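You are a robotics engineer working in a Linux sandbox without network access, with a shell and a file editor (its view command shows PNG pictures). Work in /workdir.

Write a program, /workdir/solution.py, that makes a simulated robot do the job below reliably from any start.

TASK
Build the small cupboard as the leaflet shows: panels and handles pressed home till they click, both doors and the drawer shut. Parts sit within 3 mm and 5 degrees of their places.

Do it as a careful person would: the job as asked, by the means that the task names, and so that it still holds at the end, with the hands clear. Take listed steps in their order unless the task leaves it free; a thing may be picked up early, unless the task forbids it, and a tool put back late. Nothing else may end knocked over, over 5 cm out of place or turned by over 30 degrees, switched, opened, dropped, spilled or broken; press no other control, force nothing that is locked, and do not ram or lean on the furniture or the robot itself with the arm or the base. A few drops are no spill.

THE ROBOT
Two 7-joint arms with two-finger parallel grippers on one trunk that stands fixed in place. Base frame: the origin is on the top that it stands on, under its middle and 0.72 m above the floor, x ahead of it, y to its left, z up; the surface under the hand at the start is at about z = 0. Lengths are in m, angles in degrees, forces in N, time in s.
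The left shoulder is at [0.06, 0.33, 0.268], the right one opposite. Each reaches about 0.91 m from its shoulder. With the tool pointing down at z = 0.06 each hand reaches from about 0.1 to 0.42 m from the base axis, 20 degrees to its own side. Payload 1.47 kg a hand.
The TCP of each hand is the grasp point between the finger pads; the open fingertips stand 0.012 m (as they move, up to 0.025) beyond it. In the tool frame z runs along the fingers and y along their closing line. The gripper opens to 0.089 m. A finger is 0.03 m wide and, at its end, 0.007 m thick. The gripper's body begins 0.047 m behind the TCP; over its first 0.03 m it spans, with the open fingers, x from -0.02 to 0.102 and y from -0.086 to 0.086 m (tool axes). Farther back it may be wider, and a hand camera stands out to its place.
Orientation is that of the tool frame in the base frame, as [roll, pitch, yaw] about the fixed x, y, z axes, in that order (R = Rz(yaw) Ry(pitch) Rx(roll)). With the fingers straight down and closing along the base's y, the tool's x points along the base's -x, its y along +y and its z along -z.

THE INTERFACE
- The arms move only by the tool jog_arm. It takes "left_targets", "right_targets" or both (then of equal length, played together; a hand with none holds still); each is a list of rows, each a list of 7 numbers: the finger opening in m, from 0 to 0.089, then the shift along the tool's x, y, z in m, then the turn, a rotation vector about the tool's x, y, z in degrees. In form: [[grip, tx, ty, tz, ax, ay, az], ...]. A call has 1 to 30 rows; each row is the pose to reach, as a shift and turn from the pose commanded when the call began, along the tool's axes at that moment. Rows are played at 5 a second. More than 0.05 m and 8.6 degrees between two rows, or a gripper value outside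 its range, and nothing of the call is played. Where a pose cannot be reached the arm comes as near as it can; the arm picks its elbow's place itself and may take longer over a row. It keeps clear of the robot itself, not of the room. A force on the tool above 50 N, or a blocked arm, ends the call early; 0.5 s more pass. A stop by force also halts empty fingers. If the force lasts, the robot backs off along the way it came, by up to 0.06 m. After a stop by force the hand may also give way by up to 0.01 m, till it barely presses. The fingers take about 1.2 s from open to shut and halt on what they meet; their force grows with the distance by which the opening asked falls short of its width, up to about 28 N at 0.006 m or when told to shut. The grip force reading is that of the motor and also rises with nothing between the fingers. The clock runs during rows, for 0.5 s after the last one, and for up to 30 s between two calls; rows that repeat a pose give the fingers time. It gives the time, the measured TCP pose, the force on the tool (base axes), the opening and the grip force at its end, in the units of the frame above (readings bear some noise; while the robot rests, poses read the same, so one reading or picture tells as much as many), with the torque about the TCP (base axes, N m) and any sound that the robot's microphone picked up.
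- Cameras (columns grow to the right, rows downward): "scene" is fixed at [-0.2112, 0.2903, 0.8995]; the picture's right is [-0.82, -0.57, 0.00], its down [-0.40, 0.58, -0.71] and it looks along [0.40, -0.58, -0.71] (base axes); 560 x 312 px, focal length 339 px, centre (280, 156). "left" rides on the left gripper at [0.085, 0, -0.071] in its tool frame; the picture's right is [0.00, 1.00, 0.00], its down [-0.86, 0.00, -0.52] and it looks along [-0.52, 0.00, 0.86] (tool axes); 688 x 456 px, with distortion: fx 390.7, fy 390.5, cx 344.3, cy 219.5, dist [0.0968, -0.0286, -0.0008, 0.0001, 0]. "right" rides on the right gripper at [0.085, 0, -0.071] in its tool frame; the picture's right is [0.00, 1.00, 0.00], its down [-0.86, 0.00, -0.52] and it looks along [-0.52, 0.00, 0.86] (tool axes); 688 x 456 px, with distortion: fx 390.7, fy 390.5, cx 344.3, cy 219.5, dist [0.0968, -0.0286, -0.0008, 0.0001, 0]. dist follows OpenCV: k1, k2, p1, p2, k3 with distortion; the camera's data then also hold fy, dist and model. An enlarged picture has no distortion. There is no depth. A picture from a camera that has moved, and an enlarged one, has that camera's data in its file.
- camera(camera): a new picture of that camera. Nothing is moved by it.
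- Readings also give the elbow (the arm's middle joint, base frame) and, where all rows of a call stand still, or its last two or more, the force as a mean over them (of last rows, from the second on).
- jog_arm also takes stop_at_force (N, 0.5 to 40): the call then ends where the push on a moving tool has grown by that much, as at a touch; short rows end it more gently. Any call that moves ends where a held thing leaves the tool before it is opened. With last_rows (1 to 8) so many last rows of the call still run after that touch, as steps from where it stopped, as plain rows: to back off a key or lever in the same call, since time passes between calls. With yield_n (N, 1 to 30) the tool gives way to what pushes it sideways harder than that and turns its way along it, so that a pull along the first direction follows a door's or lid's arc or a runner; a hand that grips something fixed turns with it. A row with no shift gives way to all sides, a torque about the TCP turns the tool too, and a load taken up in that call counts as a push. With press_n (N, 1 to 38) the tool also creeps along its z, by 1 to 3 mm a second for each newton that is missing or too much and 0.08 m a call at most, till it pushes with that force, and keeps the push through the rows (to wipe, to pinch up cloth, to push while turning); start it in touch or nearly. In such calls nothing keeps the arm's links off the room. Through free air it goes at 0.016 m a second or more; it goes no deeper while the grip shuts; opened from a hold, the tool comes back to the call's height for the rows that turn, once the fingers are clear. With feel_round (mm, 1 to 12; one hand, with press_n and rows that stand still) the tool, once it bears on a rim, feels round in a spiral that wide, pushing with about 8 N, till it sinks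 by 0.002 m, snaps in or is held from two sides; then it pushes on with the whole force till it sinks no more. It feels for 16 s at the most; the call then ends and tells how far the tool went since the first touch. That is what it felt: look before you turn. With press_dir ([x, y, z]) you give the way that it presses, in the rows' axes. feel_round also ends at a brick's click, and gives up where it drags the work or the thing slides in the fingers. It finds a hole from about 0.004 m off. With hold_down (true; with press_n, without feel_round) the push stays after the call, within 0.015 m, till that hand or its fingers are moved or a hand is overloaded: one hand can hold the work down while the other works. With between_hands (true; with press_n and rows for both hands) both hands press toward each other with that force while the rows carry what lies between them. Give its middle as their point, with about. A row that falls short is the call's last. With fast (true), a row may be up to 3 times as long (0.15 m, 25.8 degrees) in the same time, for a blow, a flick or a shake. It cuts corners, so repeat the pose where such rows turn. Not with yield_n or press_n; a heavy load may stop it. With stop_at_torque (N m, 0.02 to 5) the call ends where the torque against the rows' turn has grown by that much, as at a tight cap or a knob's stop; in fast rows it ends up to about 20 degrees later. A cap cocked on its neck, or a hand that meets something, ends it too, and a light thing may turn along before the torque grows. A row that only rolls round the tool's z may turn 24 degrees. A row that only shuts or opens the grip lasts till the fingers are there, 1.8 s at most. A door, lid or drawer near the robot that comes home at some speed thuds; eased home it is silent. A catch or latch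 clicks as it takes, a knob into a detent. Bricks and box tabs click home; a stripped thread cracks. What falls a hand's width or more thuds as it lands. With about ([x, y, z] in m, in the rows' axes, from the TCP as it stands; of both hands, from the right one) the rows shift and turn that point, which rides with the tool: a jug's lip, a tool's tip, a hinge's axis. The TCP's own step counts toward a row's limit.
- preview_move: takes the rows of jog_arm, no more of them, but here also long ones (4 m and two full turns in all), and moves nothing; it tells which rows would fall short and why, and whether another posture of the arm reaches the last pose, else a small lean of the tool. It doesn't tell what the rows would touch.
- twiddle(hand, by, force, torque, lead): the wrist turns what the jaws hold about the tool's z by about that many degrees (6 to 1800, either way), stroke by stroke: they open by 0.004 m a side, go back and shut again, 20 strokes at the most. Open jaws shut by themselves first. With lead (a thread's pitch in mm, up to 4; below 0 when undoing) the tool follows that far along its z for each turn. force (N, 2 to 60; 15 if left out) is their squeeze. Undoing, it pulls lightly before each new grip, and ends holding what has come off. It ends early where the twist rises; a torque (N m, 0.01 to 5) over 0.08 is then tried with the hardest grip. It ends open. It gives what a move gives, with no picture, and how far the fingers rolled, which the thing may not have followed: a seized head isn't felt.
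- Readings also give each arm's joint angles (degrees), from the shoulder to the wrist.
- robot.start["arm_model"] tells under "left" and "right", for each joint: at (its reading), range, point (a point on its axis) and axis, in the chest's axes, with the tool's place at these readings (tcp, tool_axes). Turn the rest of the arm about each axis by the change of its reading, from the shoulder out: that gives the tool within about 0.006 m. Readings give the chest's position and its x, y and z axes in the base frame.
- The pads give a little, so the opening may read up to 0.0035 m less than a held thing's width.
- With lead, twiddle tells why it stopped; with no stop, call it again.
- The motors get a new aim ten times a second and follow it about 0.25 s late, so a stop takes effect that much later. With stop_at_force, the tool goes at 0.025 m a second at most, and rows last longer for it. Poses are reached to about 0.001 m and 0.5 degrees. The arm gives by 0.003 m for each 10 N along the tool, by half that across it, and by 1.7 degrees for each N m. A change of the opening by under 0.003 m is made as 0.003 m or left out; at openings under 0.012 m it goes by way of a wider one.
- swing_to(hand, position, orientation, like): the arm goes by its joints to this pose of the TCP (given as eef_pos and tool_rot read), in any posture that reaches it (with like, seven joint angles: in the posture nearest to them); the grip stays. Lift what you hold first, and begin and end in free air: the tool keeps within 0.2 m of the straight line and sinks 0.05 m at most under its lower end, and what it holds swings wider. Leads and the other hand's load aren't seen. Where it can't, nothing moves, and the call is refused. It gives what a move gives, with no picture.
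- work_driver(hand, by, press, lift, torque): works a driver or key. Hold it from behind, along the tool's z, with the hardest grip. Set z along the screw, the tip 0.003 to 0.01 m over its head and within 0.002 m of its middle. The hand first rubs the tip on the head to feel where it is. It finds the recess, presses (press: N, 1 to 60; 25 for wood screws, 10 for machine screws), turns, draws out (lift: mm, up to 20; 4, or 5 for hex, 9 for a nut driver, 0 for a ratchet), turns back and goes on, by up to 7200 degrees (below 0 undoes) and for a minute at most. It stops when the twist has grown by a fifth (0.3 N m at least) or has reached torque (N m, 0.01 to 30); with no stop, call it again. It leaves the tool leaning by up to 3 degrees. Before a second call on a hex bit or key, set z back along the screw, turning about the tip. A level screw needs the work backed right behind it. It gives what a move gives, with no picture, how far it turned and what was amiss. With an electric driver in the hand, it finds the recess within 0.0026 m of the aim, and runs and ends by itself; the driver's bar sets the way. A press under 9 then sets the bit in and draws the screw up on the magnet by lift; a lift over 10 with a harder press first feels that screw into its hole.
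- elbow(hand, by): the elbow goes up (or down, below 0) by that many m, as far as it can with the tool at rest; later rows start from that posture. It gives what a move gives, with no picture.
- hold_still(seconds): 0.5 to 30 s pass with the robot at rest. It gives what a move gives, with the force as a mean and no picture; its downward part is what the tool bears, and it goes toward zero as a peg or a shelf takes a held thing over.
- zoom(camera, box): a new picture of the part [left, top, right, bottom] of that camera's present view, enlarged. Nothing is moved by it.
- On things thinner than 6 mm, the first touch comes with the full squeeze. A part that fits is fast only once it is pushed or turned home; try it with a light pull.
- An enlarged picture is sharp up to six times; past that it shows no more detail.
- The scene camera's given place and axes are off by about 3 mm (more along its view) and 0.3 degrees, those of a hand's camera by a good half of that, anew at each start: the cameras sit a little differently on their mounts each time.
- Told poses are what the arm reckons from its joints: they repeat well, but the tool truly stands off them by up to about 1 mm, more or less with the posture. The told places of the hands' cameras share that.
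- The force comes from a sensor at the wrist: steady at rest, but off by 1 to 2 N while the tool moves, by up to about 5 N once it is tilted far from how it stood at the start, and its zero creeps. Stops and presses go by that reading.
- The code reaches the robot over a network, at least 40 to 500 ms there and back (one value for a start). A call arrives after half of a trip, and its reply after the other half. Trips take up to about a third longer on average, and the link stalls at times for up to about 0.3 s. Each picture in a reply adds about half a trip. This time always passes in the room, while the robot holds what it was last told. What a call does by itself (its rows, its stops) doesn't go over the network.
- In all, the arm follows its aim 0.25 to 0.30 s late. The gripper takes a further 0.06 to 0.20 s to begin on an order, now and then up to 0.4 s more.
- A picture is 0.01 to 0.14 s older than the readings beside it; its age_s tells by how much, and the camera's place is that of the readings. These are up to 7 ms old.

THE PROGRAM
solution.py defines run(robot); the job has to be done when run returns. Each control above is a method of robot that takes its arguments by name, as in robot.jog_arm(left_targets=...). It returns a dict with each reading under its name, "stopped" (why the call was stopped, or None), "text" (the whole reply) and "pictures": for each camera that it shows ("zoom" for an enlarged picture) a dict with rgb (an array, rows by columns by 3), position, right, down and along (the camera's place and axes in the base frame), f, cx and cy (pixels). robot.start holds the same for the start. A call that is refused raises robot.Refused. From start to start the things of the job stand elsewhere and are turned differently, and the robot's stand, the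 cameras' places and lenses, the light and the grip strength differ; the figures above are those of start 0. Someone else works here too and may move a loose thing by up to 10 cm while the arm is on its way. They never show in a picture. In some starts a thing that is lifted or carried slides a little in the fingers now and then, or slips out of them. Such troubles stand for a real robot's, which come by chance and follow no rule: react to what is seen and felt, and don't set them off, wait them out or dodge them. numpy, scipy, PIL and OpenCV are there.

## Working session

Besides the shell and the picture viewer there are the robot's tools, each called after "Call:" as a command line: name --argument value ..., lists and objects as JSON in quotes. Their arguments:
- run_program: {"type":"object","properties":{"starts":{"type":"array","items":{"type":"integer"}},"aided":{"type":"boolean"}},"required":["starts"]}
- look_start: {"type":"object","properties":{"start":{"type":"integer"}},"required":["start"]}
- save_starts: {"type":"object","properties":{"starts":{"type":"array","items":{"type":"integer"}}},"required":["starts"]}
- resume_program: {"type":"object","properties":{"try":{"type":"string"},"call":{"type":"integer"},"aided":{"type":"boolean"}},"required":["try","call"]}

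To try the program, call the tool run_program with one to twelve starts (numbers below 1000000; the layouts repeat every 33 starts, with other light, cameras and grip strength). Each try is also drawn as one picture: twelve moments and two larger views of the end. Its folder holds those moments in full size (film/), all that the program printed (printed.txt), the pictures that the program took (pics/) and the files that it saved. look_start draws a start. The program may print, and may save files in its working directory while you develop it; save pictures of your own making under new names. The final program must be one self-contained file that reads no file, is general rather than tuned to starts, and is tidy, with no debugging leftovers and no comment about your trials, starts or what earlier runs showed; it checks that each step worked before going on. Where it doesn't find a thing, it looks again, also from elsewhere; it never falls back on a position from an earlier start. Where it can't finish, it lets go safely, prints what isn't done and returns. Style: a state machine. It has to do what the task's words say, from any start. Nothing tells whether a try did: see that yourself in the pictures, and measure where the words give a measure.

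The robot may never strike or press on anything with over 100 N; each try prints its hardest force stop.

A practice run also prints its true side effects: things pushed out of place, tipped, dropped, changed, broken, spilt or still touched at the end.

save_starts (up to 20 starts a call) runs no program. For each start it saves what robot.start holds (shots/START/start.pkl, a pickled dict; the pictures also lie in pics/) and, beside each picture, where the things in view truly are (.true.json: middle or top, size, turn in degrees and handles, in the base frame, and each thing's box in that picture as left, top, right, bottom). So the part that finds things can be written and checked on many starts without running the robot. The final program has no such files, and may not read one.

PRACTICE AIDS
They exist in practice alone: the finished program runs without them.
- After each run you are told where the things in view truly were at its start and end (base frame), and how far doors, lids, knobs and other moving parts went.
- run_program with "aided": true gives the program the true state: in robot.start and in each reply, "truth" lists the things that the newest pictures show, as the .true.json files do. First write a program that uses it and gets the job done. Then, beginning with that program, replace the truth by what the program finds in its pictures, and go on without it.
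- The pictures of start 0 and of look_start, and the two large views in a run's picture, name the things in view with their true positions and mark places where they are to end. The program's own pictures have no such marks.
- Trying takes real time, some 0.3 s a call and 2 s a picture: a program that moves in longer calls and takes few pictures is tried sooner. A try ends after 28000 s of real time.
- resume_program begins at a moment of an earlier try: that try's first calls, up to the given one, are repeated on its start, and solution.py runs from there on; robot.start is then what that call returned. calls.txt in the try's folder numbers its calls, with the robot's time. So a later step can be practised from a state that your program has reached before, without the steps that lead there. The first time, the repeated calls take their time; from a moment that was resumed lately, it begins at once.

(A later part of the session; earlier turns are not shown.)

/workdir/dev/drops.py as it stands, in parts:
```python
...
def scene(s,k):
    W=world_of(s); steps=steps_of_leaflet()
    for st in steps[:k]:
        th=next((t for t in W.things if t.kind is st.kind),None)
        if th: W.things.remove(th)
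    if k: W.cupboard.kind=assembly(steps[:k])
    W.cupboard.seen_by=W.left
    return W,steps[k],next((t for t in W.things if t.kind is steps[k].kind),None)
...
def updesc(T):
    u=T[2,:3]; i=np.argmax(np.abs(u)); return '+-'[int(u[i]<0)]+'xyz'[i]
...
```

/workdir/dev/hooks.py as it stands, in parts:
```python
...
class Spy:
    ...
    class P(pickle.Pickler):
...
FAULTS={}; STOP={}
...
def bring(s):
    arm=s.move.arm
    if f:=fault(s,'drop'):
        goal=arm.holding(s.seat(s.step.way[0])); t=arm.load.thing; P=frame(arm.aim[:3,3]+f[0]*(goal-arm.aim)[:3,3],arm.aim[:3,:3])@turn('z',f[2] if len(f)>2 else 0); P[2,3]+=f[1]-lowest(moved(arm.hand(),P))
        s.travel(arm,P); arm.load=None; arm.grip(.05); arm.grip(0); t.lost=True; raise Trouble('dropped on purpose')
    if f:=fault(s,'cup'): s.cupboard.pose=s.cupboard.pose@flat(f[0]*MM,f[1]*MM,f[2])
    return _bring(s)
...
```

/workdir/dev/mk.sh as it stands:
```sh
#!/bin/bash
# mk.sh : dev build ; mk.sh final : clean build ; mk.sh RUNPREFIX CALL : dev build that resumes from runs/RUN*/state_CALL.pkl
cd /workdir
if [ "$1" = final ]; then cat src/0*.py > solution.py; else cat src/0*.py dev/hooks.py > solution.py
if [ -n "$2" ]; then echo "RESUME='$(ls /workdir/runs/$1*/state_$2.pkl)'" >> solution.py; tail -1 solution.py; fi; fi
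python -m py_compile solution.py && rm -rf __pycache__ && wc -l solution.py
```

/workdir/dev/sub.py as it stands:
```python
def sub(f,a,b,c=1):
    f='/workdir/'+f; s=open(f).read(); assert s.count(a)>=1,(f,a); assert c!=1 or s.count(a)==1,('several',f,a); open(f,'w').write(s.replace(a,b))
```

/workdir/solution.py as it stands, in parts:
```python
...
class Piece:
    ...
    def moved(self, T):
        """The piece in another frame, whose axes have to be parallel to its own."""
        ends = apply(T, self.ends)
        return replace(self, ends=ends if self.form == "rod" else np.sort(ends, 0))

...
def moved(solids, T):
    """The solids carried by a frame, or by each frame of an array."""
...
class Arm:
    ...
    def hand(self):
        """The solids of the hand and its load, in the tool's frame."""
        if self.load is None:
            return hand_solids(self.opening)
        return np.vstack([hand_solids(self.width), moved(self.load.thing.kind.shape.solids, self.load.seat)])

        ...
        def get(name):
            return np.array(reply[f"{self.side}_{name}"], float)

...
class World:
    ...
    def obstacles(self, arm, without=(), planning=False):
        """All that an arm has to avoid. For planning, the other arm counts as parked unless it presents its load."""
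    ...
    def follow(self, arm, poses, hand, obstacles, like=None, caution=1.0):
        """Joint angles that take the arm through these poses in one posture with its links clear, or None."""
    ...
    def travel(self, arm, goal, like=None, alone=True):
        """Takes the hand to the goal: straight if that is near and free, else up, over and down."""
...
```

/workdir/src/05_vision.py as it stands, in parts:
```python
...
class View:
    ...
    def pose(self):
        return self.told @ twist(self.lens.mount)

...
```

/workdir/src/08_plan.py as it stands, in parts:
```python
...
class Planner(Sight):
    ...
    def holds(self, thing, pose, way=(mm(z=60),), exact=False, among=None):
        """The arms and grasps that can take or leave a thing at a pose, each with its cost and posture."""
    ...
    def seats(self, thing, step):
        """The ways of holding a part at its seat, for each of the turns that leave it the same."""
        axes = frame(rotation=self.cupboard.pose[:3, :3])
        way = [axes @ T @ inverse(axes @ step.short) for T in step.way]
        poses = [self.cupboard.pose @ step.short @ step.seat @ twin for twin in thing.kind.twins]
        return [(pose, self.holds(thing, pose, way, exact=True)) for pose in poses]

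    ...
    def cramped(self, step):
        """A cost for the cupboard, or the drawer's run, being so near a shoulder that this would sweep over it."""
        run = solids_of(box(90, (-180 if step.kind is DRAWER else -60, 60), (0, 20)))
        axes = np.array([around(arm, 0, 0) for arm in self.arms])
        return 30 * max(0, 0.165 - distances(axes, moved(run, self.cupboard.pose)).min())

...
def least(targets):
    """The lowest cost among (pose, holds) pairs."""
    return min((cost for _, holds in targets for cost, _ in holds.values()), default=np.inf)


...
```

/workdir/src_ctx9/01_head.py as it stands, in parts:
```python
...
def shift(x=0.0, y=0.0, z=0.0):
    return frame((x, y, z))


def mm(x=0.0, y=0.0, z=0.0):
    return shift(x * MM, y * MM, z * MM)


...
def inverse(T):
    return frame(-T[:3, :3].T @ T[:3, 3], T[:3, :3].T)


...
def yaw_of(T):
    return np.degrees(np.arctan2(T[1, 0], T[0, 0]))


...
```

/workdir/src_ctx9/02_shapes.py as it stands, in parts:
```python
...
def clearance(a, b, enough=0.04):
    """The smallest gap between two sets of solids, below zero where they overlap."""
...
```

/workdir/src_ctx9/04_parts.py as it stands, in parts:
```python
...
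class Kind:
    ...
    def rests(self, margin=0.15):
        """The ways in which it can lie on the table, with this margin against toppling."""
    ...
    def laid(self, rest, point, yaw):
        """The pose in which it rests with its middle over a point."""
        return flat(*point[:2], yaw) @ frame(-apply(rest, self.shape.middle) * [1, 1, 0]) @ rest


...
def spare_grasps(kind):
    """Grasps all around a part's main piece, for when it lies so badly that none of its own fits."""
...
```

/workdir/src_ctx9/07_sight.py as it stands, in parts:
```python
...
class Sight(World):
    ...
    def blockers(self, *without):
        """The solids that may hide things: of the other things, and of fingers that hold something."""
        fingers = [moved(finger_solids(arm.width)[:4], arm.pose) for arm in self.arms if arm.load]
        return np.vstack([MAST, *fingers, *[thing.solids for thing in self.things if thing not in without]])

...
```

View /workdir/runs/035_start255/film.png

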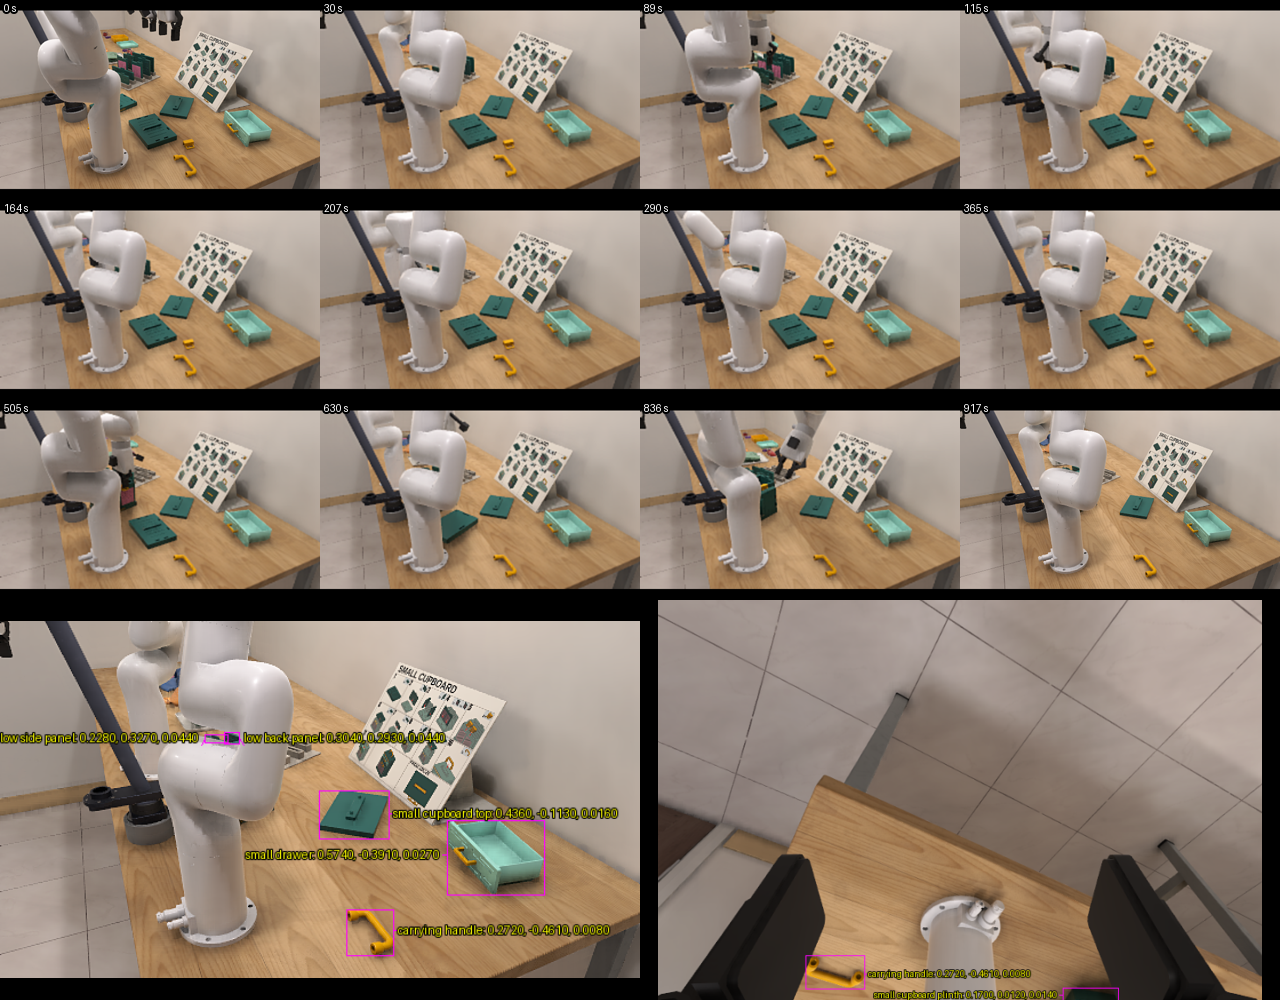

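```bash
cd /workdir; cat > dev/t44.py <<'E'
# part in the well: t44.py n step
exec(open('/workdir/dev/drops.py').read().rsplit("if __name__",1)[0])
def well(i,k):
    rng=np.random.default_rng([i,k])
    while True:
        s=int(rng.integers(33)); W,st,th=scene(s,k)
        if th is None or W.cramped(st)>0 or least(W.seats(th,st))==np.inf: continue
        th.pocket=None; R=th.kind.rests(.1); j=rng.integers(len(R))
        for _ in range(200):
            p=rng.uniform(-1,1,2)*[.07,.045]; yaw=rng.uniform(0,360); th.pose=W.cupboard.pose@mm(z=22.2)@th.kind.laid(R[j],p,yaw)
            if clearance(th.solids,W.blockers(th))>0: return s,W,st,th,p,yaw
def ways(W,th):
    down=[g for g in spare_grasps(th.kind) if (th.pose@g.tool)[2,2]<0]
    return len(W.holds(th,th.pose)),len(W.holds(th,th.pose,among=down))
if __name__=='__main__':
  for i in range(int(sys.argv[1])):
    s,W,st,th,p,yaw=well(i,int(sys.argv[2])); rel=inverse(W.cupboard.pose)@th.pose; a=ways(W,th)
    th.pose=W.cupboard.pose@shift(-p[0],-p[1])@rel
    print(i,'L%d'%s,updesc(th.pose),np.int32(p*1000),'x-axis yaw %.0f'%yaw_of(rel),a,'centre',ways(W,th),flush=True)
E
python -W ignore dev/t44.py 24 6
```

```text
0 L14 -y [-40  20] x-axis yaw -163 (0, 0) centre (0, 4)
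1 L23 +x [58 27] x-axis yaw -39 (0, 0) centre (0, 0)
2 L6 -z [-23  -9] x-axis yaw -30 (0, 0) centre (0, 0)
3 L13 -y [ 46 -17] x-axis yaw 24 (0, 0) centre (0, 0)
4 L11 -y [-50 -18] x-axis yaw -58 (0, 0) centre (0, 0)
5 L26 -z [-33  -9] x-axis yaw 65 (0, 0) centre (0, 0)
6 L24 +z [-18 -15] x-axis yaw 99 (0, 0) centre (0, 12)
7 L25 -x [ 47 -21] x-axis yaw 150 (0, 0) centre (0, 0)
8 L32 -x [44  9] x-axis yaw 121 (0, 0) centre (0, 0)
9 L6 -z [-49 -17] x-axis yaw 177 (0, 0) centre (0, 0)
10 L28 -y [-49 -18] x-axis yaw -81 (0, 0) centre (0, 0)
11 L20 +z [19  6] x-axis yaw -115 (0, 0) centre (4, 4)
12 L4 +x [-42  -4] x-axis yaw 180 (0, 0) centre (4, 0)
13 L23 -x [39  3] x-axis yaw -41 (0, 0) centre (0, 0)
14 L7 +z [30 -7] x-axis yaw -41 (0, 0) centre (0, 0)
15 L6 -x [-35  27] x-axis yaw -57 (0, 0) centre (0, 0)
16 L32 -x [-37  30] x-axis yaw -105 (0, 0) centre (0, 0)
17 L28 +x [ 65 -15] x-axis yaw -1 (0, 0) centre (4, 0)
18 L20 -x [-47 -26] x-axis yaw 102 (0, 0) centre (0, 0)
19 L23 -z [ 6 17] x-axis yaw 101 (0, 0) centre (0, 0)
20 L14 -x [ 1 28] x-axis yaw -168 (0, 0) centre (4, 0)
21 L15 -x [-2  8] x-axis yaw 36 (0, 0) centre (0, 0)
22 L24 -z [ 6 20] x-axis yaw 44 (0, 0) centre (0, 0)
23 L28 -z [-27  18] x-axis yaw 64 (0, 0) centre (0, 0)
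```

```bash
cd /workdir && python - <<'E'
exec(open('/workdir/dev/sub.py').read())
sub('dev/hooks.py',"""        s.travel(arm,P); arm.load=None""","""        while clearance(moved(arm.hand(),P),s.obstacles(arm,planning=True))<.03 and P[2,3]<.5: P[2,3]+=.01
        if not s.follow(arm,[P],arm.hand(),s.obstacles(arm,planning=True)): P=goal
        s.travel(arm,P); arm.load=None""")
E
cat > dev/faults.py <<'E'
# faults.py seed ndrops nslides start.. : prints a FAULTS line
import sys,numpy as np
r=np.random.default_rng(int(sys.argv[1])); F={}
for s in map(int,sys.argv[4:]):
    ks=r.permutation(14); n,m=int(sys.argv[2]),int(sys.argv[3])
    F[s]={int(k):('drop',round(r.uniform(.15,1.0),2),.15,int(r.uniform(-40,40))) for k in ks[:n]}
    for k in ks[n:n+m]:
        deep={5:4,6:4,7:2,11:3,12:3,13:5}.get(int(k),18)
        F[s][int(k)]=('slide',round(r.uniform(-3,3),1),round(r.uniform(.3,1)*deep,1),round(r.uniform(-3,3),1))
print('FAULTS=%r'%F)
E
dev/mk.sh; python dev/faults.py 1 4 2 264 267 269 272 274 276 277 280 282 284 285 288 >> solution.py; tail -1 solution.py | cut -c1-600
```

```text
2665 solution.py
FAULTS={264: {1: ('drop', 0.17, 0.15, 20), 10: ('drop', 0.61, 0.15, -13), 7: ('drop', 0.82, 0.15, -15), 9: ('drop', 0.54, 0.15, -29), 13: ('slide', -0.6, 2.2, -1.4), 4: ('slide', 1.5, 8.9, -0.1)}, 267: {12: ('drop', 0.81, 0.15, 9), 5: ('drop', 0.93, 0.15, -36), 8: ('drop', 0.6, 0.15, -3), 9: ('drop', 0.2, 0.15, 11), 11: ('slide', 2.1, 2.1, -1.4), 6: ('slide', 2.0, 2.6, 0.1)}, 269: {7: ('drop', 0.88, 0.15, 30), 10: ('drop', 0.55, 0.15, -18), 9: ('drop', 0.16, 0.15, 11), 5: ('drop', 0.76, 0.15, 26), 4: ('slide', -1.3, 8.1, 0.8), 0: ('slide', 1.8, 17.5, -2.1)}, 272: {11: ('drop', 0.8, 0.15, -23),
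```

Call:
run_program --starts '[264,267,269,272,274,276,277,280,282,284,285,288]' --aided true

```text
start 264: the program ran to its end; ended at 1939 s after 926 calls; force stops 0; side effects: none; picture: runs/036_start264/film.png
truly, at the start (base frame, m): small cupboard plinth middle [0.321, -0.312, 0.014], turned 137.0 degrees; left small pink door middle [0.322, 0.063, 0.065], turned -95.0 degrees; right small pink door middle [0.311, -0.061, 0.065], turned -95.0 degrees; small drawer middle [0.573, -0.733, 0.027], turned -27.0 degrees; tall back panel middle [0.426, -0.008, 0.066], turned -95.0 degrees; tall side panel middle [0.376, 0.058, 0.066], turned 175.0 degrees; tall side panel middle [0.366, -0.065, 0.066], turned 175.0 degrees; door handle middle [0.156, -0.801, 0.009], turned 47.0 degrees; door handle middle [0.317, -0.759, 0.009], turned 101.0 degrees; small cupboard shelf middle [0.134, -0.575, 0.015], turned 70.0 degrees; low back panel middle [0.262, 0.005, 0.044], turned -95.0 degrees; small cupboard top middle [0.423, -0.525, 0.016], turned -90.0 degrees; carrying handle middle [0.402, -0.697, 0.008], turned -72.0 degrees; packing insert middle [0.316, 0.001, 0.014], turned -95.0 degrees; small cupboard leaflet middle [0.607, -0.374, 0.133], turned -89.0 degrees
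truly, at the end (base frame, m): small cupboard plinth middle [0.316, -0.334, 0.014], turned -178.0 degrees; left small pink door middle [0.357, -0.281, 0.071], turned -178.0 degrees; right small pink door middle [0.271, -0.283, 0.071], turned -179.0 degrees; small drawer middle [0.315, -0.319, 0.17], turned -179.0 degrees; tall back panel middle [0.317, -0.386, 0.072], turned -178.0 degrees; tall side panel middle [0.234, -0.337, 0.072], turned 1.0 degrees; tall side panel middle [0.398, -0.332, 0.072], turned -178.0 degrees; door handle middle [0.288, -0.275, 0.112], turned -179.0 degrees; door handle middle [0.34, -0.274, 0.112], turned -178.0 degrees; small cupboard shelf middle [0.316, -0.334, 0.137], turned -178.0 degrees; low back panel middle [0.317, -0.386, 0.171], turned -178.0 degrees; low side panel middle [0.234, -0.337, 0.171], turned -178.0 degrees; low side panel middle [0.398, -0.332, 0.171], turned 1.0 degrees; small cupboard top middle [0.316, -0.334, 0.214], turned -178.0 degrees; carrying handle middle [0.316, -0.334, 0.243], turned 1.0 degrees
in 14 troubles 4 The cupboard is built. calls 926 clock 1938 real 3034 cpu 154 views 92

start 267: the program ran to its end; ended at 566 s after 264 calls; force stops 0; side effects: none; picture: runs/036_start267/film.png
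truly, at the start (base frame, m): small cupboard plinth middle [0.232, -0.327, 0.014], turned 163.0 degrees; left small pink door middle [0.228, -0.026, 0.065], turned -90.0 degrees; right small pink door middle [0.228, -0.15, 0.065], turned -90.0 degrees; small drawer middle [0.501, -0.672, 0.027], turned -19.0 degrees; tall back panel middle [0.338, -0.087, 0.066], turned -90.0 degrees; tall side panel middle [0.283, -0.026, 0.066], turned -180.0 degrees; tall side panel middle [0.283, -0.15, 0.066], turned -180.0 degrees; door handle middle [0.486, -0.454, 0.009], turned 118.0 degrees; door handle middle [0.322, -0.491, 0.009], turned -81.0 degrees; small cupboard shelf middle [0.101, -0.553, 0.015], turned -13.0 degrees; low back panel middle [0.173, -0.088, 0.044], turned -90.0 degrees; low side panel middle [0.118, -0.026, 0.044], turned -180.0 degrees; low side panel middle [0.118, -0.15, 0.044], turned -180.0 degrees; small cupboard top middle [0.464, -0.296, 0.016], turned 68.0 degrees; carrying handle middle [0.276, -0.718, 0.008], turned 39.0 degrees; packing insert middle [0.228, -0.088, 0.014], turned -90.0 degrees
truly, at the end (base frame, m): small cupboard plinth middle [0.283, -0.354, 0.014], turned -111.0 degrees; left small pink door middle [0.249, -0.295, 0.071], turned -111.0 degrees; right small pink door middle [0.218, -0.376, 0.071], turned -111.0 degrees; small drawer middle [0.501, -0.672, 0.027], turned -19.0 degrees; tall back panel middle [0.331, -0.373, 0.072], turned -111.0 degrees; tall side panel middle [0.253, -0.431, 0.072], turned 69.0 degrees; tall side panel middle [0.312, -0.277, 0.072], turned 69.0 degrees; door handle middle [0.486, -0.454, 0.009], turned 118.0 degrees; door handle middle [0.296, -0.367, 0.031], turned -95.0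 degrees; small cupboard shelf middle [0.101, -0.553, 0.015], turned -13.0 degrees; low back panel middle [0.174, -0.088, 0.044], turned -90.0 degrees; low side panel middle [0.119, -0.026, 0.044], turned -180.0 degrees; low side panel middle [0.119, -0.15, 0.044], turned -180.0 degrees; small cupboard top middle [0.464, -0.296, 0.016], turned 68.0 degrees; carrying handle middle [0.276, -0.718, 0.008], turned 39.0 degrees
in 5 troubles 4 Not done: door handle, door handle, shelf, low back, low side, low side, top, carrying han calls 264 clock 566 real 969 cpu 82 views 39

start 269: the program ran to its end; ended at 1086 s after 467 calls; force stops 0; side effects: none; picture: runs/036_start269/film.png
truly, at the start (base frame, m): small cupboard plinth middle [0.249, -0.073, 0.014], turned -69.0 degrees; left small pink door middle [0.293, 0.246, 0.065], turned -90.0 degrees; right small pink door middle [0.292, 0.122, 0.065], turned -90.0 degrees; small drawer middle [0.367, -0.533, 0.027], turned 114.0 degrees; tall back panel middle [0.402, 0.183, 0.066], turned -90.0 degrees; tall side panel middle [0.348, 0.246, 0.066], turned 180.0 degrees; tall side panel middle [0.347, 0.122, 0.066], turned 180.0 degrees; small cupboard shelf middle [0.438, -0.067, 0.015], turned -92.0 degrees; low back panel middle [0.237, 0.185, 0.044], turned -90.0 degrees; low side panel middle [0.183, 0.247, 0.044], turned 180.0 degrees; low side panel middle [0.182, 0.123, 0.044], turned 180.0 degrees; small cupboard top middle [0.408, -0.301, 0.016], turned -113.0 degrees; carrying handle middle [0.194, -0.506, 0.008], turned 74.0 degrees; small cupboard leaflet middle [0.669, 0.059, 0.133], turned -89.0 degrees; packing insert middle [0.292, 0.184, 0.014], turned -90.0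 degrees
truly, at the end (base frame, m): small cupboard plinth middle [0.247, -0.069, 0.014], turned -69.0 degrees; left small pink door middle [0.182, -0.048, 0.071], turned -69.0 degrees; right small pink door middle [0.213, -0.128, 0.071], turned -69.0 degrees; small drawer middle [0.367, -0.533, 0.027], turned 114.0 degrees; tall back panel middle [0.295, -0.05, 0.072], turned -69.0 degrees; tall side panel middle [0.276, -0.145, 0.072], turned -69.0 degrees; tall side panel middle [0.217, 0.008, 0.072], turned -69.0 degrees; door handle middle [0.064, -0.077, 0.007], turned 146.0 degrees; door handle middle [0.551, -0.45, 0.009], turned 90.0 degrees; small cupboard shelf middle [0.438, -0.067, 0.015], turned -92.0 degrees; low back panel middle [0.237, 0.185, 0.044], turned -90.0 degrees; low side panel middle [0.183, 0.247, 0.044], turned 180.0 degrees; low side panel middle [0.182, 0.123, 0.044], turned 180.0 degrees; small cupboard top middle [0.408, -0.301, 0.016], turned -113.0 degrees; carrying handle middle [0.194, -0.506, 0.008], turned 74.0 degrees
in 5 troubles 12 Not done: door handle, door handle, shelf, low back, low side, low side, top, carrying han calls 467 clock 1086 real 1812 cpu 320 views 66

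start 272: the program ran to its end; ended at 1932 s after 1060 calls; force stops 0; side effects: none; picture: runs/036_start272/film.png
truly, at the start (base frame, m): small cupboard plinth middle [0.312, -0.056, 0.014], turned -30.0 degrees; left small pink door middle [0.31, 0.268, 0.065], turned -85.0 degrees; right small pink door middle [0.322, 0.144, 0.065], turned -85.0 degrees; small drawer middle [0.528, -0.548, 0.027], turned 165.0 degrees; tall back panel middle [0.425, 0.216, 0.066], turned -85.0 degrees; tall side panel middle [0.365, 0.273, 0.066], turned -175.0 degrees; tall side panel middle [0.376, 0.149, 0.066], turned -175.0 degrees; door handle middle [0.21, -0.509, 0.009], turned -116.0 degrees; door handle middle [0.199, -0.193, 0.009], turned -177.0 degrees; small cupboard shelf middle [0.309, -0.291, 0.015], turned -100.0 degrees; low back panel middle [0.261, 0.201, 0.044], turned -85.0 degrees; low side panel middle [0.201, 0.257, 0.044], turned -175.0 degrees; low side panel middle [0.212, 0.134, 0.044], turned -175.0 degrees; small cupboard top middle [0.477, -0.286, 0.016], turned -80.0 degrees; carrying handle middle [0.044, -0.492, 0.008], turned 163.0 degrees; packing insert middle [0.316, 0.206, 0.014], turned -85.0 degrees
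truly, at the end (base frame, m): small cupboard plinth middle [0.314, -0.055, 0.014], turned -31.0 degrees; left small pink door middle [0.251, -0.079, 0.071], turned -30.0 degrees; right small pink door middle [0.324, -0.123, 0.071], turned -30.0 degrees; small drawer middle [0.307, -0.069, 0.17], turned -31.0 degrees; tall back panel middle [0.341, -0.01, 0.072], turned -31.0 degrees; tall side panel middle [0.385, -0.097, 0.072], turned 149.0 degrees; tall side panel middle [0.244, -0.013, 0.072], turned 150.0 degrees; door handle middle [0.306, -0.121, 0.112], turned -30.0 degrees; door handle middle [0.262, -0.094, 0.112], turned -31.0 degrees; small cupboard shelf middle [0.314, -0.055, 0.137], turned -31.0 degrees; low side panel middle [0.385, -0.097, 0.171], turned -31.0 degrees; small cupboard top middle [0.314, -0.055, 0.214], turned -31.0 degrees; carrying handle middle [0.314, -0.055, 0.243], turned -31.0 degrees
in 14 troubles 7 The cupboard is built. calls 1059 clock 1932 real 3064 cpu 247 views 142

start 274: the program ran to its end; ended at 1686 s after 956 calls; force stops 0; side effects: none; picture: runs/036_start274/film.png
truly, at the start (base frame, m): small cupboard plinth middle [0.218, -0.187, 0.014], turned 52.0 degrees; left small pink door middle [0.332, 0.162, 0.065], turned -111.0 degrees; right small pink door middle [0.288, 0.046, 0.065], turned -111.0 degrees; small drawer middle [0.577, -0.606, 0.027], turned -159.0 degrees; tall back panel middle [0.412, 0.065, 0.066], turned -111.0 degrees; tall side panel middle [0.383, 0.143, 0.066], turned 159.0 degrees; tall side panel middle [0.339, 0.027, 0.066], turned 159.0 degrees; door handle middle [0.462, -0.463, 0.009], turned -120.0 degrees; door handle middle [0.448,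 -0.371, 0.009], turned -62.0 degrees; small cupboard shelf middle [0.242, -0.427, 0.015], turned 27.0 degrees; low back panel middle [0.258, 0.124, 0.044], turned -111.0 degrees; low side panel middle [0.229, 0.201, 0.044], turned 159.0 degrees; low side panel middle [0.185, 0.085, 0.044], turned 159.0 degrees; small cupboard top middle [0.43, -0.212, 0.016], turned 84.0 degrees; carrying handle middle [0.135, -0.628, 0.008], turned 44.0 degrees; packing insert middle [0.31, 0.104, 0.014], turned -111.0 degrees
truly, at the end (base frame, m): small cupboard plinth middle [0.238, -0.18, 0.014], turned 97.0 degrees; left small pink door middle [0.296, -0.215, 0.071], turned 98.0 degrees; right small pink door middle [0.284, -0.13, 0.071], turned 97.0 degrees; small drawer middle [0.253, -0.177, 0.17], turned 97.0 degrees; tall back panel middle [0.186, -0.186, 0.072], turned -83.0 degrees; tall side panel middle [0.227, -0.098, 0.072], turned -83.0 degrees; tall side panel middle [0.248, -0.261, 0.072], turned -83.0 degrees; door handle middle [0.294, -0.146, 0.112], turned 97.0 degrees; door handle middle [0.301, -0.198, 0.112], turned 98.0 degrees; small cupboard shelf middle [0.238, -0.18, 0.137], turned 97.0 degrees; low back panel middle [0.186, -0.186, 0.171], turned 97.0 degrees; low side panel middle [0.248, -0.261, 0.171], turned 98.0 degrees; small cupboard top middle [0.238, -0.18, 0.214], turned 97.0 degrees; carrying handle middle [0.238, -0.18, 0.243], turned -82.0 degrees
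in 14 troubles 4 The cupboard is built. calls 956 clock 1686 real 2785 cpu 187 views 94

start 276: the program ran to its end; ended at 457 s after 206 calls; force stops 0; side effects: none; picture: runs/036_start276/film.png
truly, at the start (base frame, m): small cupboard plinth middle [0.29, -0.087, 0.014], turned 177.0 degrees; left small pink door middle [0.373, 0.298, 0.065], turned -77.0 degrees; right small pink door middle [0.402, 0.177, 0.065], turned -77.0 degrees; small drawer middle [0.514, -0.501, 0.027], turned -112.0 degrees; tall back panel middle [0.495, 0.263, 0.066], turned -77.0 degrees; tall side panel middle [0.427, 0.31, 0.066], turned -167.0 degrees; tall side panel middle [0.455, 0.19, 0.066], turned -167.0 degrees; door handle middle [0.079, -0.444, 0.009], turned 45.0 degrees; door handle middle [0.209, -0.452, 0.009], turned 37.0 degrees; small cupboard shelf middle [0.224, -0.332, 0.015], turned 5.0 degrees; low back panel middle [0.334, 0.225, 0.044], turned -77.0 degrees; low side panel middle [0.266, 0.272, 0.044], turned -167.0 degrees; low side panel middle [0.295, 0.152, 0.044], turned -167.0 degrees; small cupboard top middle [0.44, -0.278, 0.016], turned -108.0 degrees; carrying handle middle [0.306, -0.545, 0.008], turned 83.0 degrees; packing insert middle [0.388, 0.237, 0.014], turned -77.0 degrees
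truly, at the end (base frame, m): small cupboard plinth middle [0.291, -0.088, 0.014], turned 177.0 degrees; left small pink door middle [0.373, 0.298, 0.065], turned -77.0 degrees; right small pink door middle [0.401, 0.177, 0.065], turned -77.0 degrees; small drawer middle [0.514, -0.501, 0.027], turned -112.0 degrees; tall back panel middle [0.289, -0.14, 0.072], turned 177.0 degrees; tall side panel middle [0.415, 0.308, 0.066], turned -167.0 degrees; tall side panel middle [0.444, 0.187, 0.066], turned -167.0 degrees; door handle middle [0.079, -0.444, 0.009], turned 45.0 degrees; door handle middle [0.209, -0.452, 0.009], turned 37.0 degrees; small cupboard shelf middle [0.224, -0.332, 0.015], turned 5.0 degrees; low back panel middle [0.333, 0.225, 0.044], turned -77.0 degrees; low side panel middle [0.266, 0.273, 0.044], turned -167.0 degrees; low side panel middle [0.294, 0.152, 0.044], turned -167.0 degrees; small cupboard top middle [0.44, -0.278, 0.016], turned -108.0 degrees; carrying handle middle [0.306, -0.545, 0.008], turned 83.0 degrees
in 1 troubles 6 Not done: tall side, tall side, left door, right door, door handle, door handle, shelf, lo calls 206 clock 457 real 732 cpu 64 views 42

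start 277: the program ran to its end; ended at 763 s after 375 calls; force stops 0; side effects: none; picture: runs/036_start277/film.png
truly, at the start (base frame, m): small cupboard plinth middle [0.244, 0.103, 0.014], turned -164.0 degrees; left small pink door middle [0.379, 0.435, 0.065], turned -95.0 degrees; right small pink door middle [0.368, 0.311, 0.065], turned -95.0 degrees; small drawer middle [0.472, -0.32, 0.027], turned -153.0 degrees; tall back panel middle [0.483, 0.363, 0.066], turned -95.0 degrees; tall side panel middle [0.434, 0.43, 0.066], turned 175.0 degrees; tall side panel middle [0.423, 0.306, 0.066], turned 175.0 degrees; door handle middle [0.146, -0.235, 0.009], turned -3.0 degrees; door handle middle [0.176, -0.292, 0.009], turned -73.0 degrees; small cupboard shelf middle [0.233, -0.108, 0.015], turned 159.0 degrees; low back panel middle [0.319, 0.378, 0.044], turned -95.0 degrees; low side panel middle [0.27, 0.445, 0.044], turned 175.0 degrees; low side panel middle [0.258, 0.321, 0.044], turned 175.0 degrees; small cupboard top middle [0.434, 0.044, 0.016], turned 93.0 degrees; carrying handle middle [0.194, -0.442, 0.008], turned 29.0 degrees; packing insert middle [0.374, 0.373, 0.014], turned -95.0 degrees
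truly, at the end (base frame, m): small cupboard plinth middle [0.24, 0.107, 0.014], turned -164.0 degrees; left small pink door middle [0.266, 0.17, 0.071], turned -165.0 degrees; right small pink door middle [0.184, 0.146, 0.071], turned -164.0 degrees; small drawer middle [0.472, -0.32, 0.027], turned -153.0 degrees; tall back panel middle [0.254, 0.057, 0.072], turned -164.0 degrees; tall side panel middle [0.161, 0.084, 0.072], turned 17.0 degrees; tall side panel middle [0.319, 0.13, 0.072], turned -164.0 degrees; door handle middle [0.248, 0.173, 0.112], turned -164.0 degrees; door handle middle [0.293, 0.383, 0.023], turned -9.0 degrees; small cupboard shelf middle [0.233, -0.108, 0.015], turned 159.0 degrees; low back panel middle [0.319, 0.378, 0.044], turned -95.0 degrees; low side panel middle [0.258, 0.321, 0.044], turned 176.0 degrees; small cupboard top middle [0.435, 0.042, 0.016], turned 92.0 degrees; carrying handle middle [0.194, -0.442, 0.008], turned 29.0 degrees
in 6 troubles 5 Not done: door handle, shelf, low back, low side, low side, top, carrying handle, drawer calls 375 clock 763 real 1234 cpu 90 views 49

start 280: the program ran to its end; ended at 3027 s after 1299 calls; force stops 0; side effects: mc shelf was dropped, not set down; mc drawer was dropped, not set down; picture: runs/036_start280/film.png
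truly, at the start (base frame, m): small cupboard plinth middle [0.252, -0.286, 0.014], turned 3.0 degrees; left small pink door middle [0.244, 0.076, 0.065], turned -64.0 degrees; right small pink door middle [0.298, -0.035, 0.065], turned -64.0 degrees; small drawer middle [0.536, -0.692, 0.027], turned 136.0 degrees; tall back panel middle [0.37, 0.069, 0.066], turned -64.0 degrees; tall side panel middle [0.293, 0.1, 0.066], turned -154.0 degrees; tall side panel middle [0.348, -0.011, 0.066], turned -154.0 degrees; door handle middle [0.14, -0.703, 0.009], turned 173.0 degrees; door handle middle [0.355, -0.792, 0.009], turned -89.0 degrees; small cupboard shelf middle [0.224, -0.494, 0.015], turned -6.0 degrees; low back panel middle [0.222, -0.004, 0.044], turned -64.0 degrees; low side panel middle [0.145, 0.028, 0.044], turned -154.0 degrees; low side panel middle [0.2, -0.084, 0.044], turned -154.0 degrees; small cupboard top middle [0.467, -0.347, 0.016], turned 80.0 degrees; carrying handle middle [0.322, -0.689, 0.008], turned -51.0 degrees; packing insert middle [0.271, 0.02, 0.014], turned -64.0 degrees
truly, at the end (base frame, m): small cupboard plinth middle [0.327, -0.183, 0.014], turned 22.0 degrees; left small pink door middle [0.307, -0.249, 0.071], turned 23.0 degrees; right small pink door middle [0.387, -0.216, 0.071], turned 22.0 degrees; small drawer middle [0.578, -0.545, 0.055], turned 153.0 degrees; tall back panel middle [0.307, -0.135, 0.072], turned -158.0 degrees; tall side panel middle [0.251, -0.215, 0.072], turned -158.0 degrees; door handle middle [0.326, -0.249, 0.112], turned 23.0 degrees; door handle middle [0.374, -0.23, 0.112], turned 22.0 degrees; small cupboard shelf middle [0.327, -0.183, 0.137], turned 22.0 degrees; low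 back panel middle [0.307, -0.135, 0.171], turned -158.0 degrees; low side panel middle [0.402, -0.152, 0.171], turned -158.0 degrees; low side panel middle [0.251, -0.215, 0.171], turned -158.0 degrees; small cupboard top middle [0.327, -0.183, 0.214], turned 22.0 degrees; carrying handle middle [0.327, -0.183, 0.243], turned 22.0 degrees
in 13 troubles 14 Not done: drawer calls 1299 clock 3027 real 4733 cpu 641 views 217

start 282: the program ran to its end; ended at 1744 s after 894 calls; force stops 0; side effects: none; picture: runs/036_start282/film.png
truly, at the start (base frame, m): small cupboard plinth middle [0.258, -0.298, 0.014], turned -97.0 degrees; left small pink door middle [0.279, 0.095, 0.065], turned -121.0 degrees; right small pink door middle [0.216, -0.011, 0.065], turned -121.0 degrees; small drawer middle [0.503, -0.747, 0.027], turned 91.0 degrees; tall back panel middle [0.342, -0.015, 0.066], turned -121.0 degrees; tall side panel middle [0.326, 0.067, 0.066], turned 149.0 degrees; tall side panel middle [0.263, -0.039, 0.066], turned 149.0 degrees; door handle middle [0.178, -0.662, 0.009], turned 133.0 degrees; door handle middle [0.216, -0.797, 0.009], turned -44.0 degrees; small cupboard shelf middle [0.152, -0.491, 0.015], turned -179.0 degrees; low back panel middle [0.2, 0.07, 0.044], turned -121.0 degrees; low side panel middle [0.185, 0.152, 0.044], turned 149.0 degrees; low side panel middle [0.121, 0.045, 0.044], turned 149.0 degrees; small cupboard top middle [0.372, -0.523, 0.016], turned 45.0 degrees; carrying handle middle [0.313, -0.762, 0.008], turned -73.0 degrees; small cupboard leaflet middle [0.654, -0.242, 0.133], turned -95.0 degrees
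truly, at the end (base frame, m): small cupboard plinth middle [0.318, -0.279, 0.014], turned -142.0 degrees; left small pink door middle [0.319, -0.211, 0.071], turned -143.0 degrees; right small pink door middle [0.251, -0.264, 0.071], turned -142.0 degrees; small drawer middle [0.309, -0.267, 0.17], turned -142.0 degrees; tall back panel middle [0.35, -0.32, 0.072], turned -142.0 degrees; tall side panel middle [0.253, -0.33, 0.072], turned 38.0 degrees; tall side panel middle [0.382, -0.229, 0.072], turned -142.0 degrees; door handle middle [0.301, -0.215, 0.112], turned -143.0 degrees; door handle middle [0.26, -0.248, 0.112], turned -142.0 degrees; small cupboard shelf middle [0.318, -0.279, 0.137], turned -142.0 degrees; low side panel middle [0.382, -0.229, 0.171], turned -142.0 degrees; small cupboard top middle [0.318, -0.279, 0.214], turned -142.0 degrees; carrying handle middle [0.318, -0.279, 0.243], turned -142.0 degrees
in 14 troubles 5 The cupboard is built. calls 893 clock 1744 real 2787 cpu 150 views 94

start 284: the program ran to its end; ended at 348 s after 146 calls; force stops 0; side effects: none; picture: runs/036_start284/film.png
truly, at the start (base frame, m): small cupboard plinth middle [0.314, -0.249, 0.014], turned -39.0 degrees; left small pink door middle [0.379, 0.066, 0.065], turned -88.0 degrees; right small pink door middle [0.383, -0.058, 0.065], turned -88.0 degrees; small drawer middle [0.408, -0.777, 0.027], turned -82.0 degrees; tall back panel middle [0.491, 0.008, 0.066], turned -88.0 degrees; tall side panel middle [0.434, 0.068, 0.066], turned -178.0 degrees; tall side panel middle [0.438, -0.056, 0.066], turned -178.0 degrees; door handle middle [0.106, -0.47, 0.009], turned -84.0 degrees; door handle middle [0.033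, -0.758, 0.009], turned -2.0 degrees; small cupboard shelf middle [0.266, -0.493, 0.015], turned -101.0 degrees; low back panel middle [0.326, 0.002, 0.044], turned -88.0 degrees; low side panel middle [0.273, -0.061, 0.044], turned -178.0 degrees; small cupboard top middle [0.437, -0.519, 0.016], turned 98.0 degrees; carrying handle middle [0.11, -0.678, 0.008], turned 150.0 degrees; packing insert middle [0.381, 0.004, 0.014], turned -88.0 degrees; small cupboard leaflet middle [0.673, -0.362, 0.133], turned -90.0 degrees
truly, at the end (base frame, m): small cupboard plinth middle [0.314, -0.25, 0.014], turned -39.0 degrees; left small pink door middle [0.379, 0.066, 0.065], turned -88.0 degrees; right small pink door middle [0.383, -0.058, 0.065], turned -88.0 degrees; small drawer middle [0.408, -0.777, 0.027], turned -82.0 degrees; tall back panel middle [0.347, -0.209, 0.072], turned 141.0 degrees; tall side panel middle [0.424, 0.068, 0.066], turned -178.0 degrees; tall side panel middle [0.428, -0.056, 0.066], turned -178.0 degrees; door handle middle [0.106, -0.47, 0.009], turned -84.0 degrees; door handle middle [0.033, -0.758, 0.009], turned -2.0 degrees; small cupboard shelf middle [0.266, -0.493, 0.015], turned -101.0 degrees; low back panel middle [0.326, 0.002, 0.044], turned -88.0 degrees; low side panel middle [0.27, 0.063, 0.044], turned -178.0 degrees; low side panel middle [0.273, -0.061, 0.044], turned -178.0 degrees; small cupboard top middle [0.437, -0.519, 0.016], turned 98.0 degrees; carrying handle middle [0.11, -0.678, 0.008], turned 150.0 degrees
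in 1 troubles 5 Not done: tall side, tall side, left door, right door, door handle, door handle, shelf, lo calls 146 clock 348 real 577 cpu 54 views 31

start 285: the program ran to its end; ended at 1117 s after 567 calls; force stops 0; side effects: none; picture: runs/036_start285/film.png
truly, at the start (base frame, m): small cupboard plinth middle [0.192, -0.015, 0.014], turned -1.0 degrees; left small pink door middle [0.313, 0.311, 0.065], turned -91.0 degrees; right small pink door middle [0.311, 0.187, 0.065], turned -91.0 degrees; small drawer middle [0.541, -0.489, 0.027], turned 105.0 degrees; tall back panel middle [0.422, 0.247, 0.066], turned -91.0 degrees; tall side panel middle [0.368, 0.31, 0.066], turned 179.0 degrees; tall side panel middle [0.366, 0.186, 0.066], turned 179.0 degrees; door handle middle [0.172, -0.419, 0.009], turned -149.0 degrees; door handle middle [0.157, -0.266, 0.009], turned -142.0 degrees; small cupboard shelf middle [0.366, -0.258, 0.015], turned -166.0 degrees; low back panel middle [0.257, 0.25, 0.044], turned -91.0 degrees; low side panel middle [0.203, 0.313, 0.044], turned 179.0 degrees; low side panel middle [0.201, 0.189, 0.044], turned 179.0 degrees; small cupboard top middle [0.402, -0.095, 0.016], turned 176.0 degrees; carrying handle middle [0.128, -0.161, 0.008], turned -46.0 degrees; small cupboard leaflet middle [0.614, -0.068, 0.133], turned -90.0 degrees
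truly, at the end (base frame, m): small cupboard plinth middle [0.192, -0.014, 0.014], turned 0.0 degrees; left small pink door middle [0.149, -0.067, 0.071], turned 0.0 degrees; right small pink door middle [0.235, -0.067, 0.071], turned 0.0 degrees; small drawer middle [0.541, -0.489, 0.027], turned 105.0 degrees; tall back panel middle [0.192, 0.038, 0.072], turned 180.0 degrees; tall side panel middle [0.274, -0.014, 0.072], turned 180.0 degrees; tall side panel middle [0.11, -0.014, 0.072], turned -180.0 degrees; door handle middle [0.218, -0.075, 0.112], turned 0.0 degrees; door handle middle [0.166, -0.074, 0.112], turned 0.0 degrees; small cupboard shelf middle [0.192, -0.014, 0.137], turned 0.0 degrees; low back panel middle [0.001, 0.16, 0.005], turned -180.0 degrees; low side panel middle [0.203, 0.313, 0.044], turned 179.0 degrees; low side panel middle [0.196, 0.189, 0.044], turned 179.0 degrees; small cupboard top middle [0.402, -0.095, 0.016], turned 176.0 degrees; carrying handle middle [0.128, -0.161, 0.008], turned -46.0 degrees
in 8 troubles 14 Not done: low back, low side, low side, top, carrying handle, drawer calls 566 clock 1117 real 1910 cpu 263 views 82

start 288: the program ran to its end; ended at 825 s after 397 calls; force stops 0; side effects: none; picture: runs/036_start288/film.png
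truly, at the start (base frame, m): small cupboard plinth middle [0.169, 0.01, 0.014], turned 18.0 degrees; left small pink door middle [0.328, 0.372, 0.065], turned -65.0 degrees; right small pink door middle [0.379, 0.26, 0.065], turned -65.0 degrees; small drawer middle [0.574, -0.391, 0.027], turned -101.0 degrees; tall back panel middle [0.454, 0.362, 0.066], turned -65.0 degrees; tall side panel middle [0.378, 0.395, 0.066], turned -155.0 degrees; tall side panel middle [0.429, 0.283, 0.066], turned -155.0 degrees; door handle middle [0.048, -0.115, 0.009], turned -37.0 degrees; door handle middle [0.336, -0.378, 0.009], turned -7.0 degrees; small cupboard shelf middle [0.25, -0.241, 0.015], turned -86.0 degrees; low back panel middle [0.304, 0.293, 0.044], turned -65.0 degrees; low side panel middle [0.228, 0.327, 0.044], turned -155.0 degrees; low side panel middle [0.279, 0.214, 0.044], turned -155.0 degrees; small cupboard top middle [0.436, -0.113, 0.016], turned -132.0 degrees; carrying handle middle [0.273, -0.461, 0.008], turned 89.0 degrees; packing insert middle [0.354, 0.316, 0.014], turned -65.0 degrees
truly, at the end (base frame, m): small cupboard plinth middle [0.168, 0.011, 0.014], turned 18.0 degrees; left small pink door middle [0.143, -0.053, 0.071], turned 18.0 degrees; right small pink door middle [0.224, -0.027, 0.071], turned 17.0 degrees; small drawer middle [0.574, -0.391, 0.027], turned -101.0 degrees; tall back panel middle [0.152, 0.06, 0.072], turned -162.0 degrees; tall side panel middle [0.246, 0.036, 0.072], turned -163.0 degrees; tall side panel middle [0.09, -0.014, 0.072], turned -162.0 degrees; door handle middle [0.161, -0.055, 0.112], turned 18.0 degrees; door handle middle [0.211, -0.039, 0.112], turned 17.0 degrees; small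 cupboard shelf middle [0.244, -0.104, 0.022], turned -157.0 degrees; low back panel middle [0.303, 0.293, 0.044], turned -65.0 degrees; low side panel middle [0.232, 0.329, 0.044], turned -155.0 degrees; low side panel middle [0.283, 0.215, 0.044], turned -155.0 degrees; small cupboard top middle [0.436, -0.113, 0.016], turned -132.0 degrees; carrying handle middle [0.273, -0.461, 0.008], turned 89.0 degrees
in 8 troubles 6 Not done: shelf, low back, low side, low side, top, carrying handle, drawer calls 397 clock 825 real 1347 cpu 119 views 56
```

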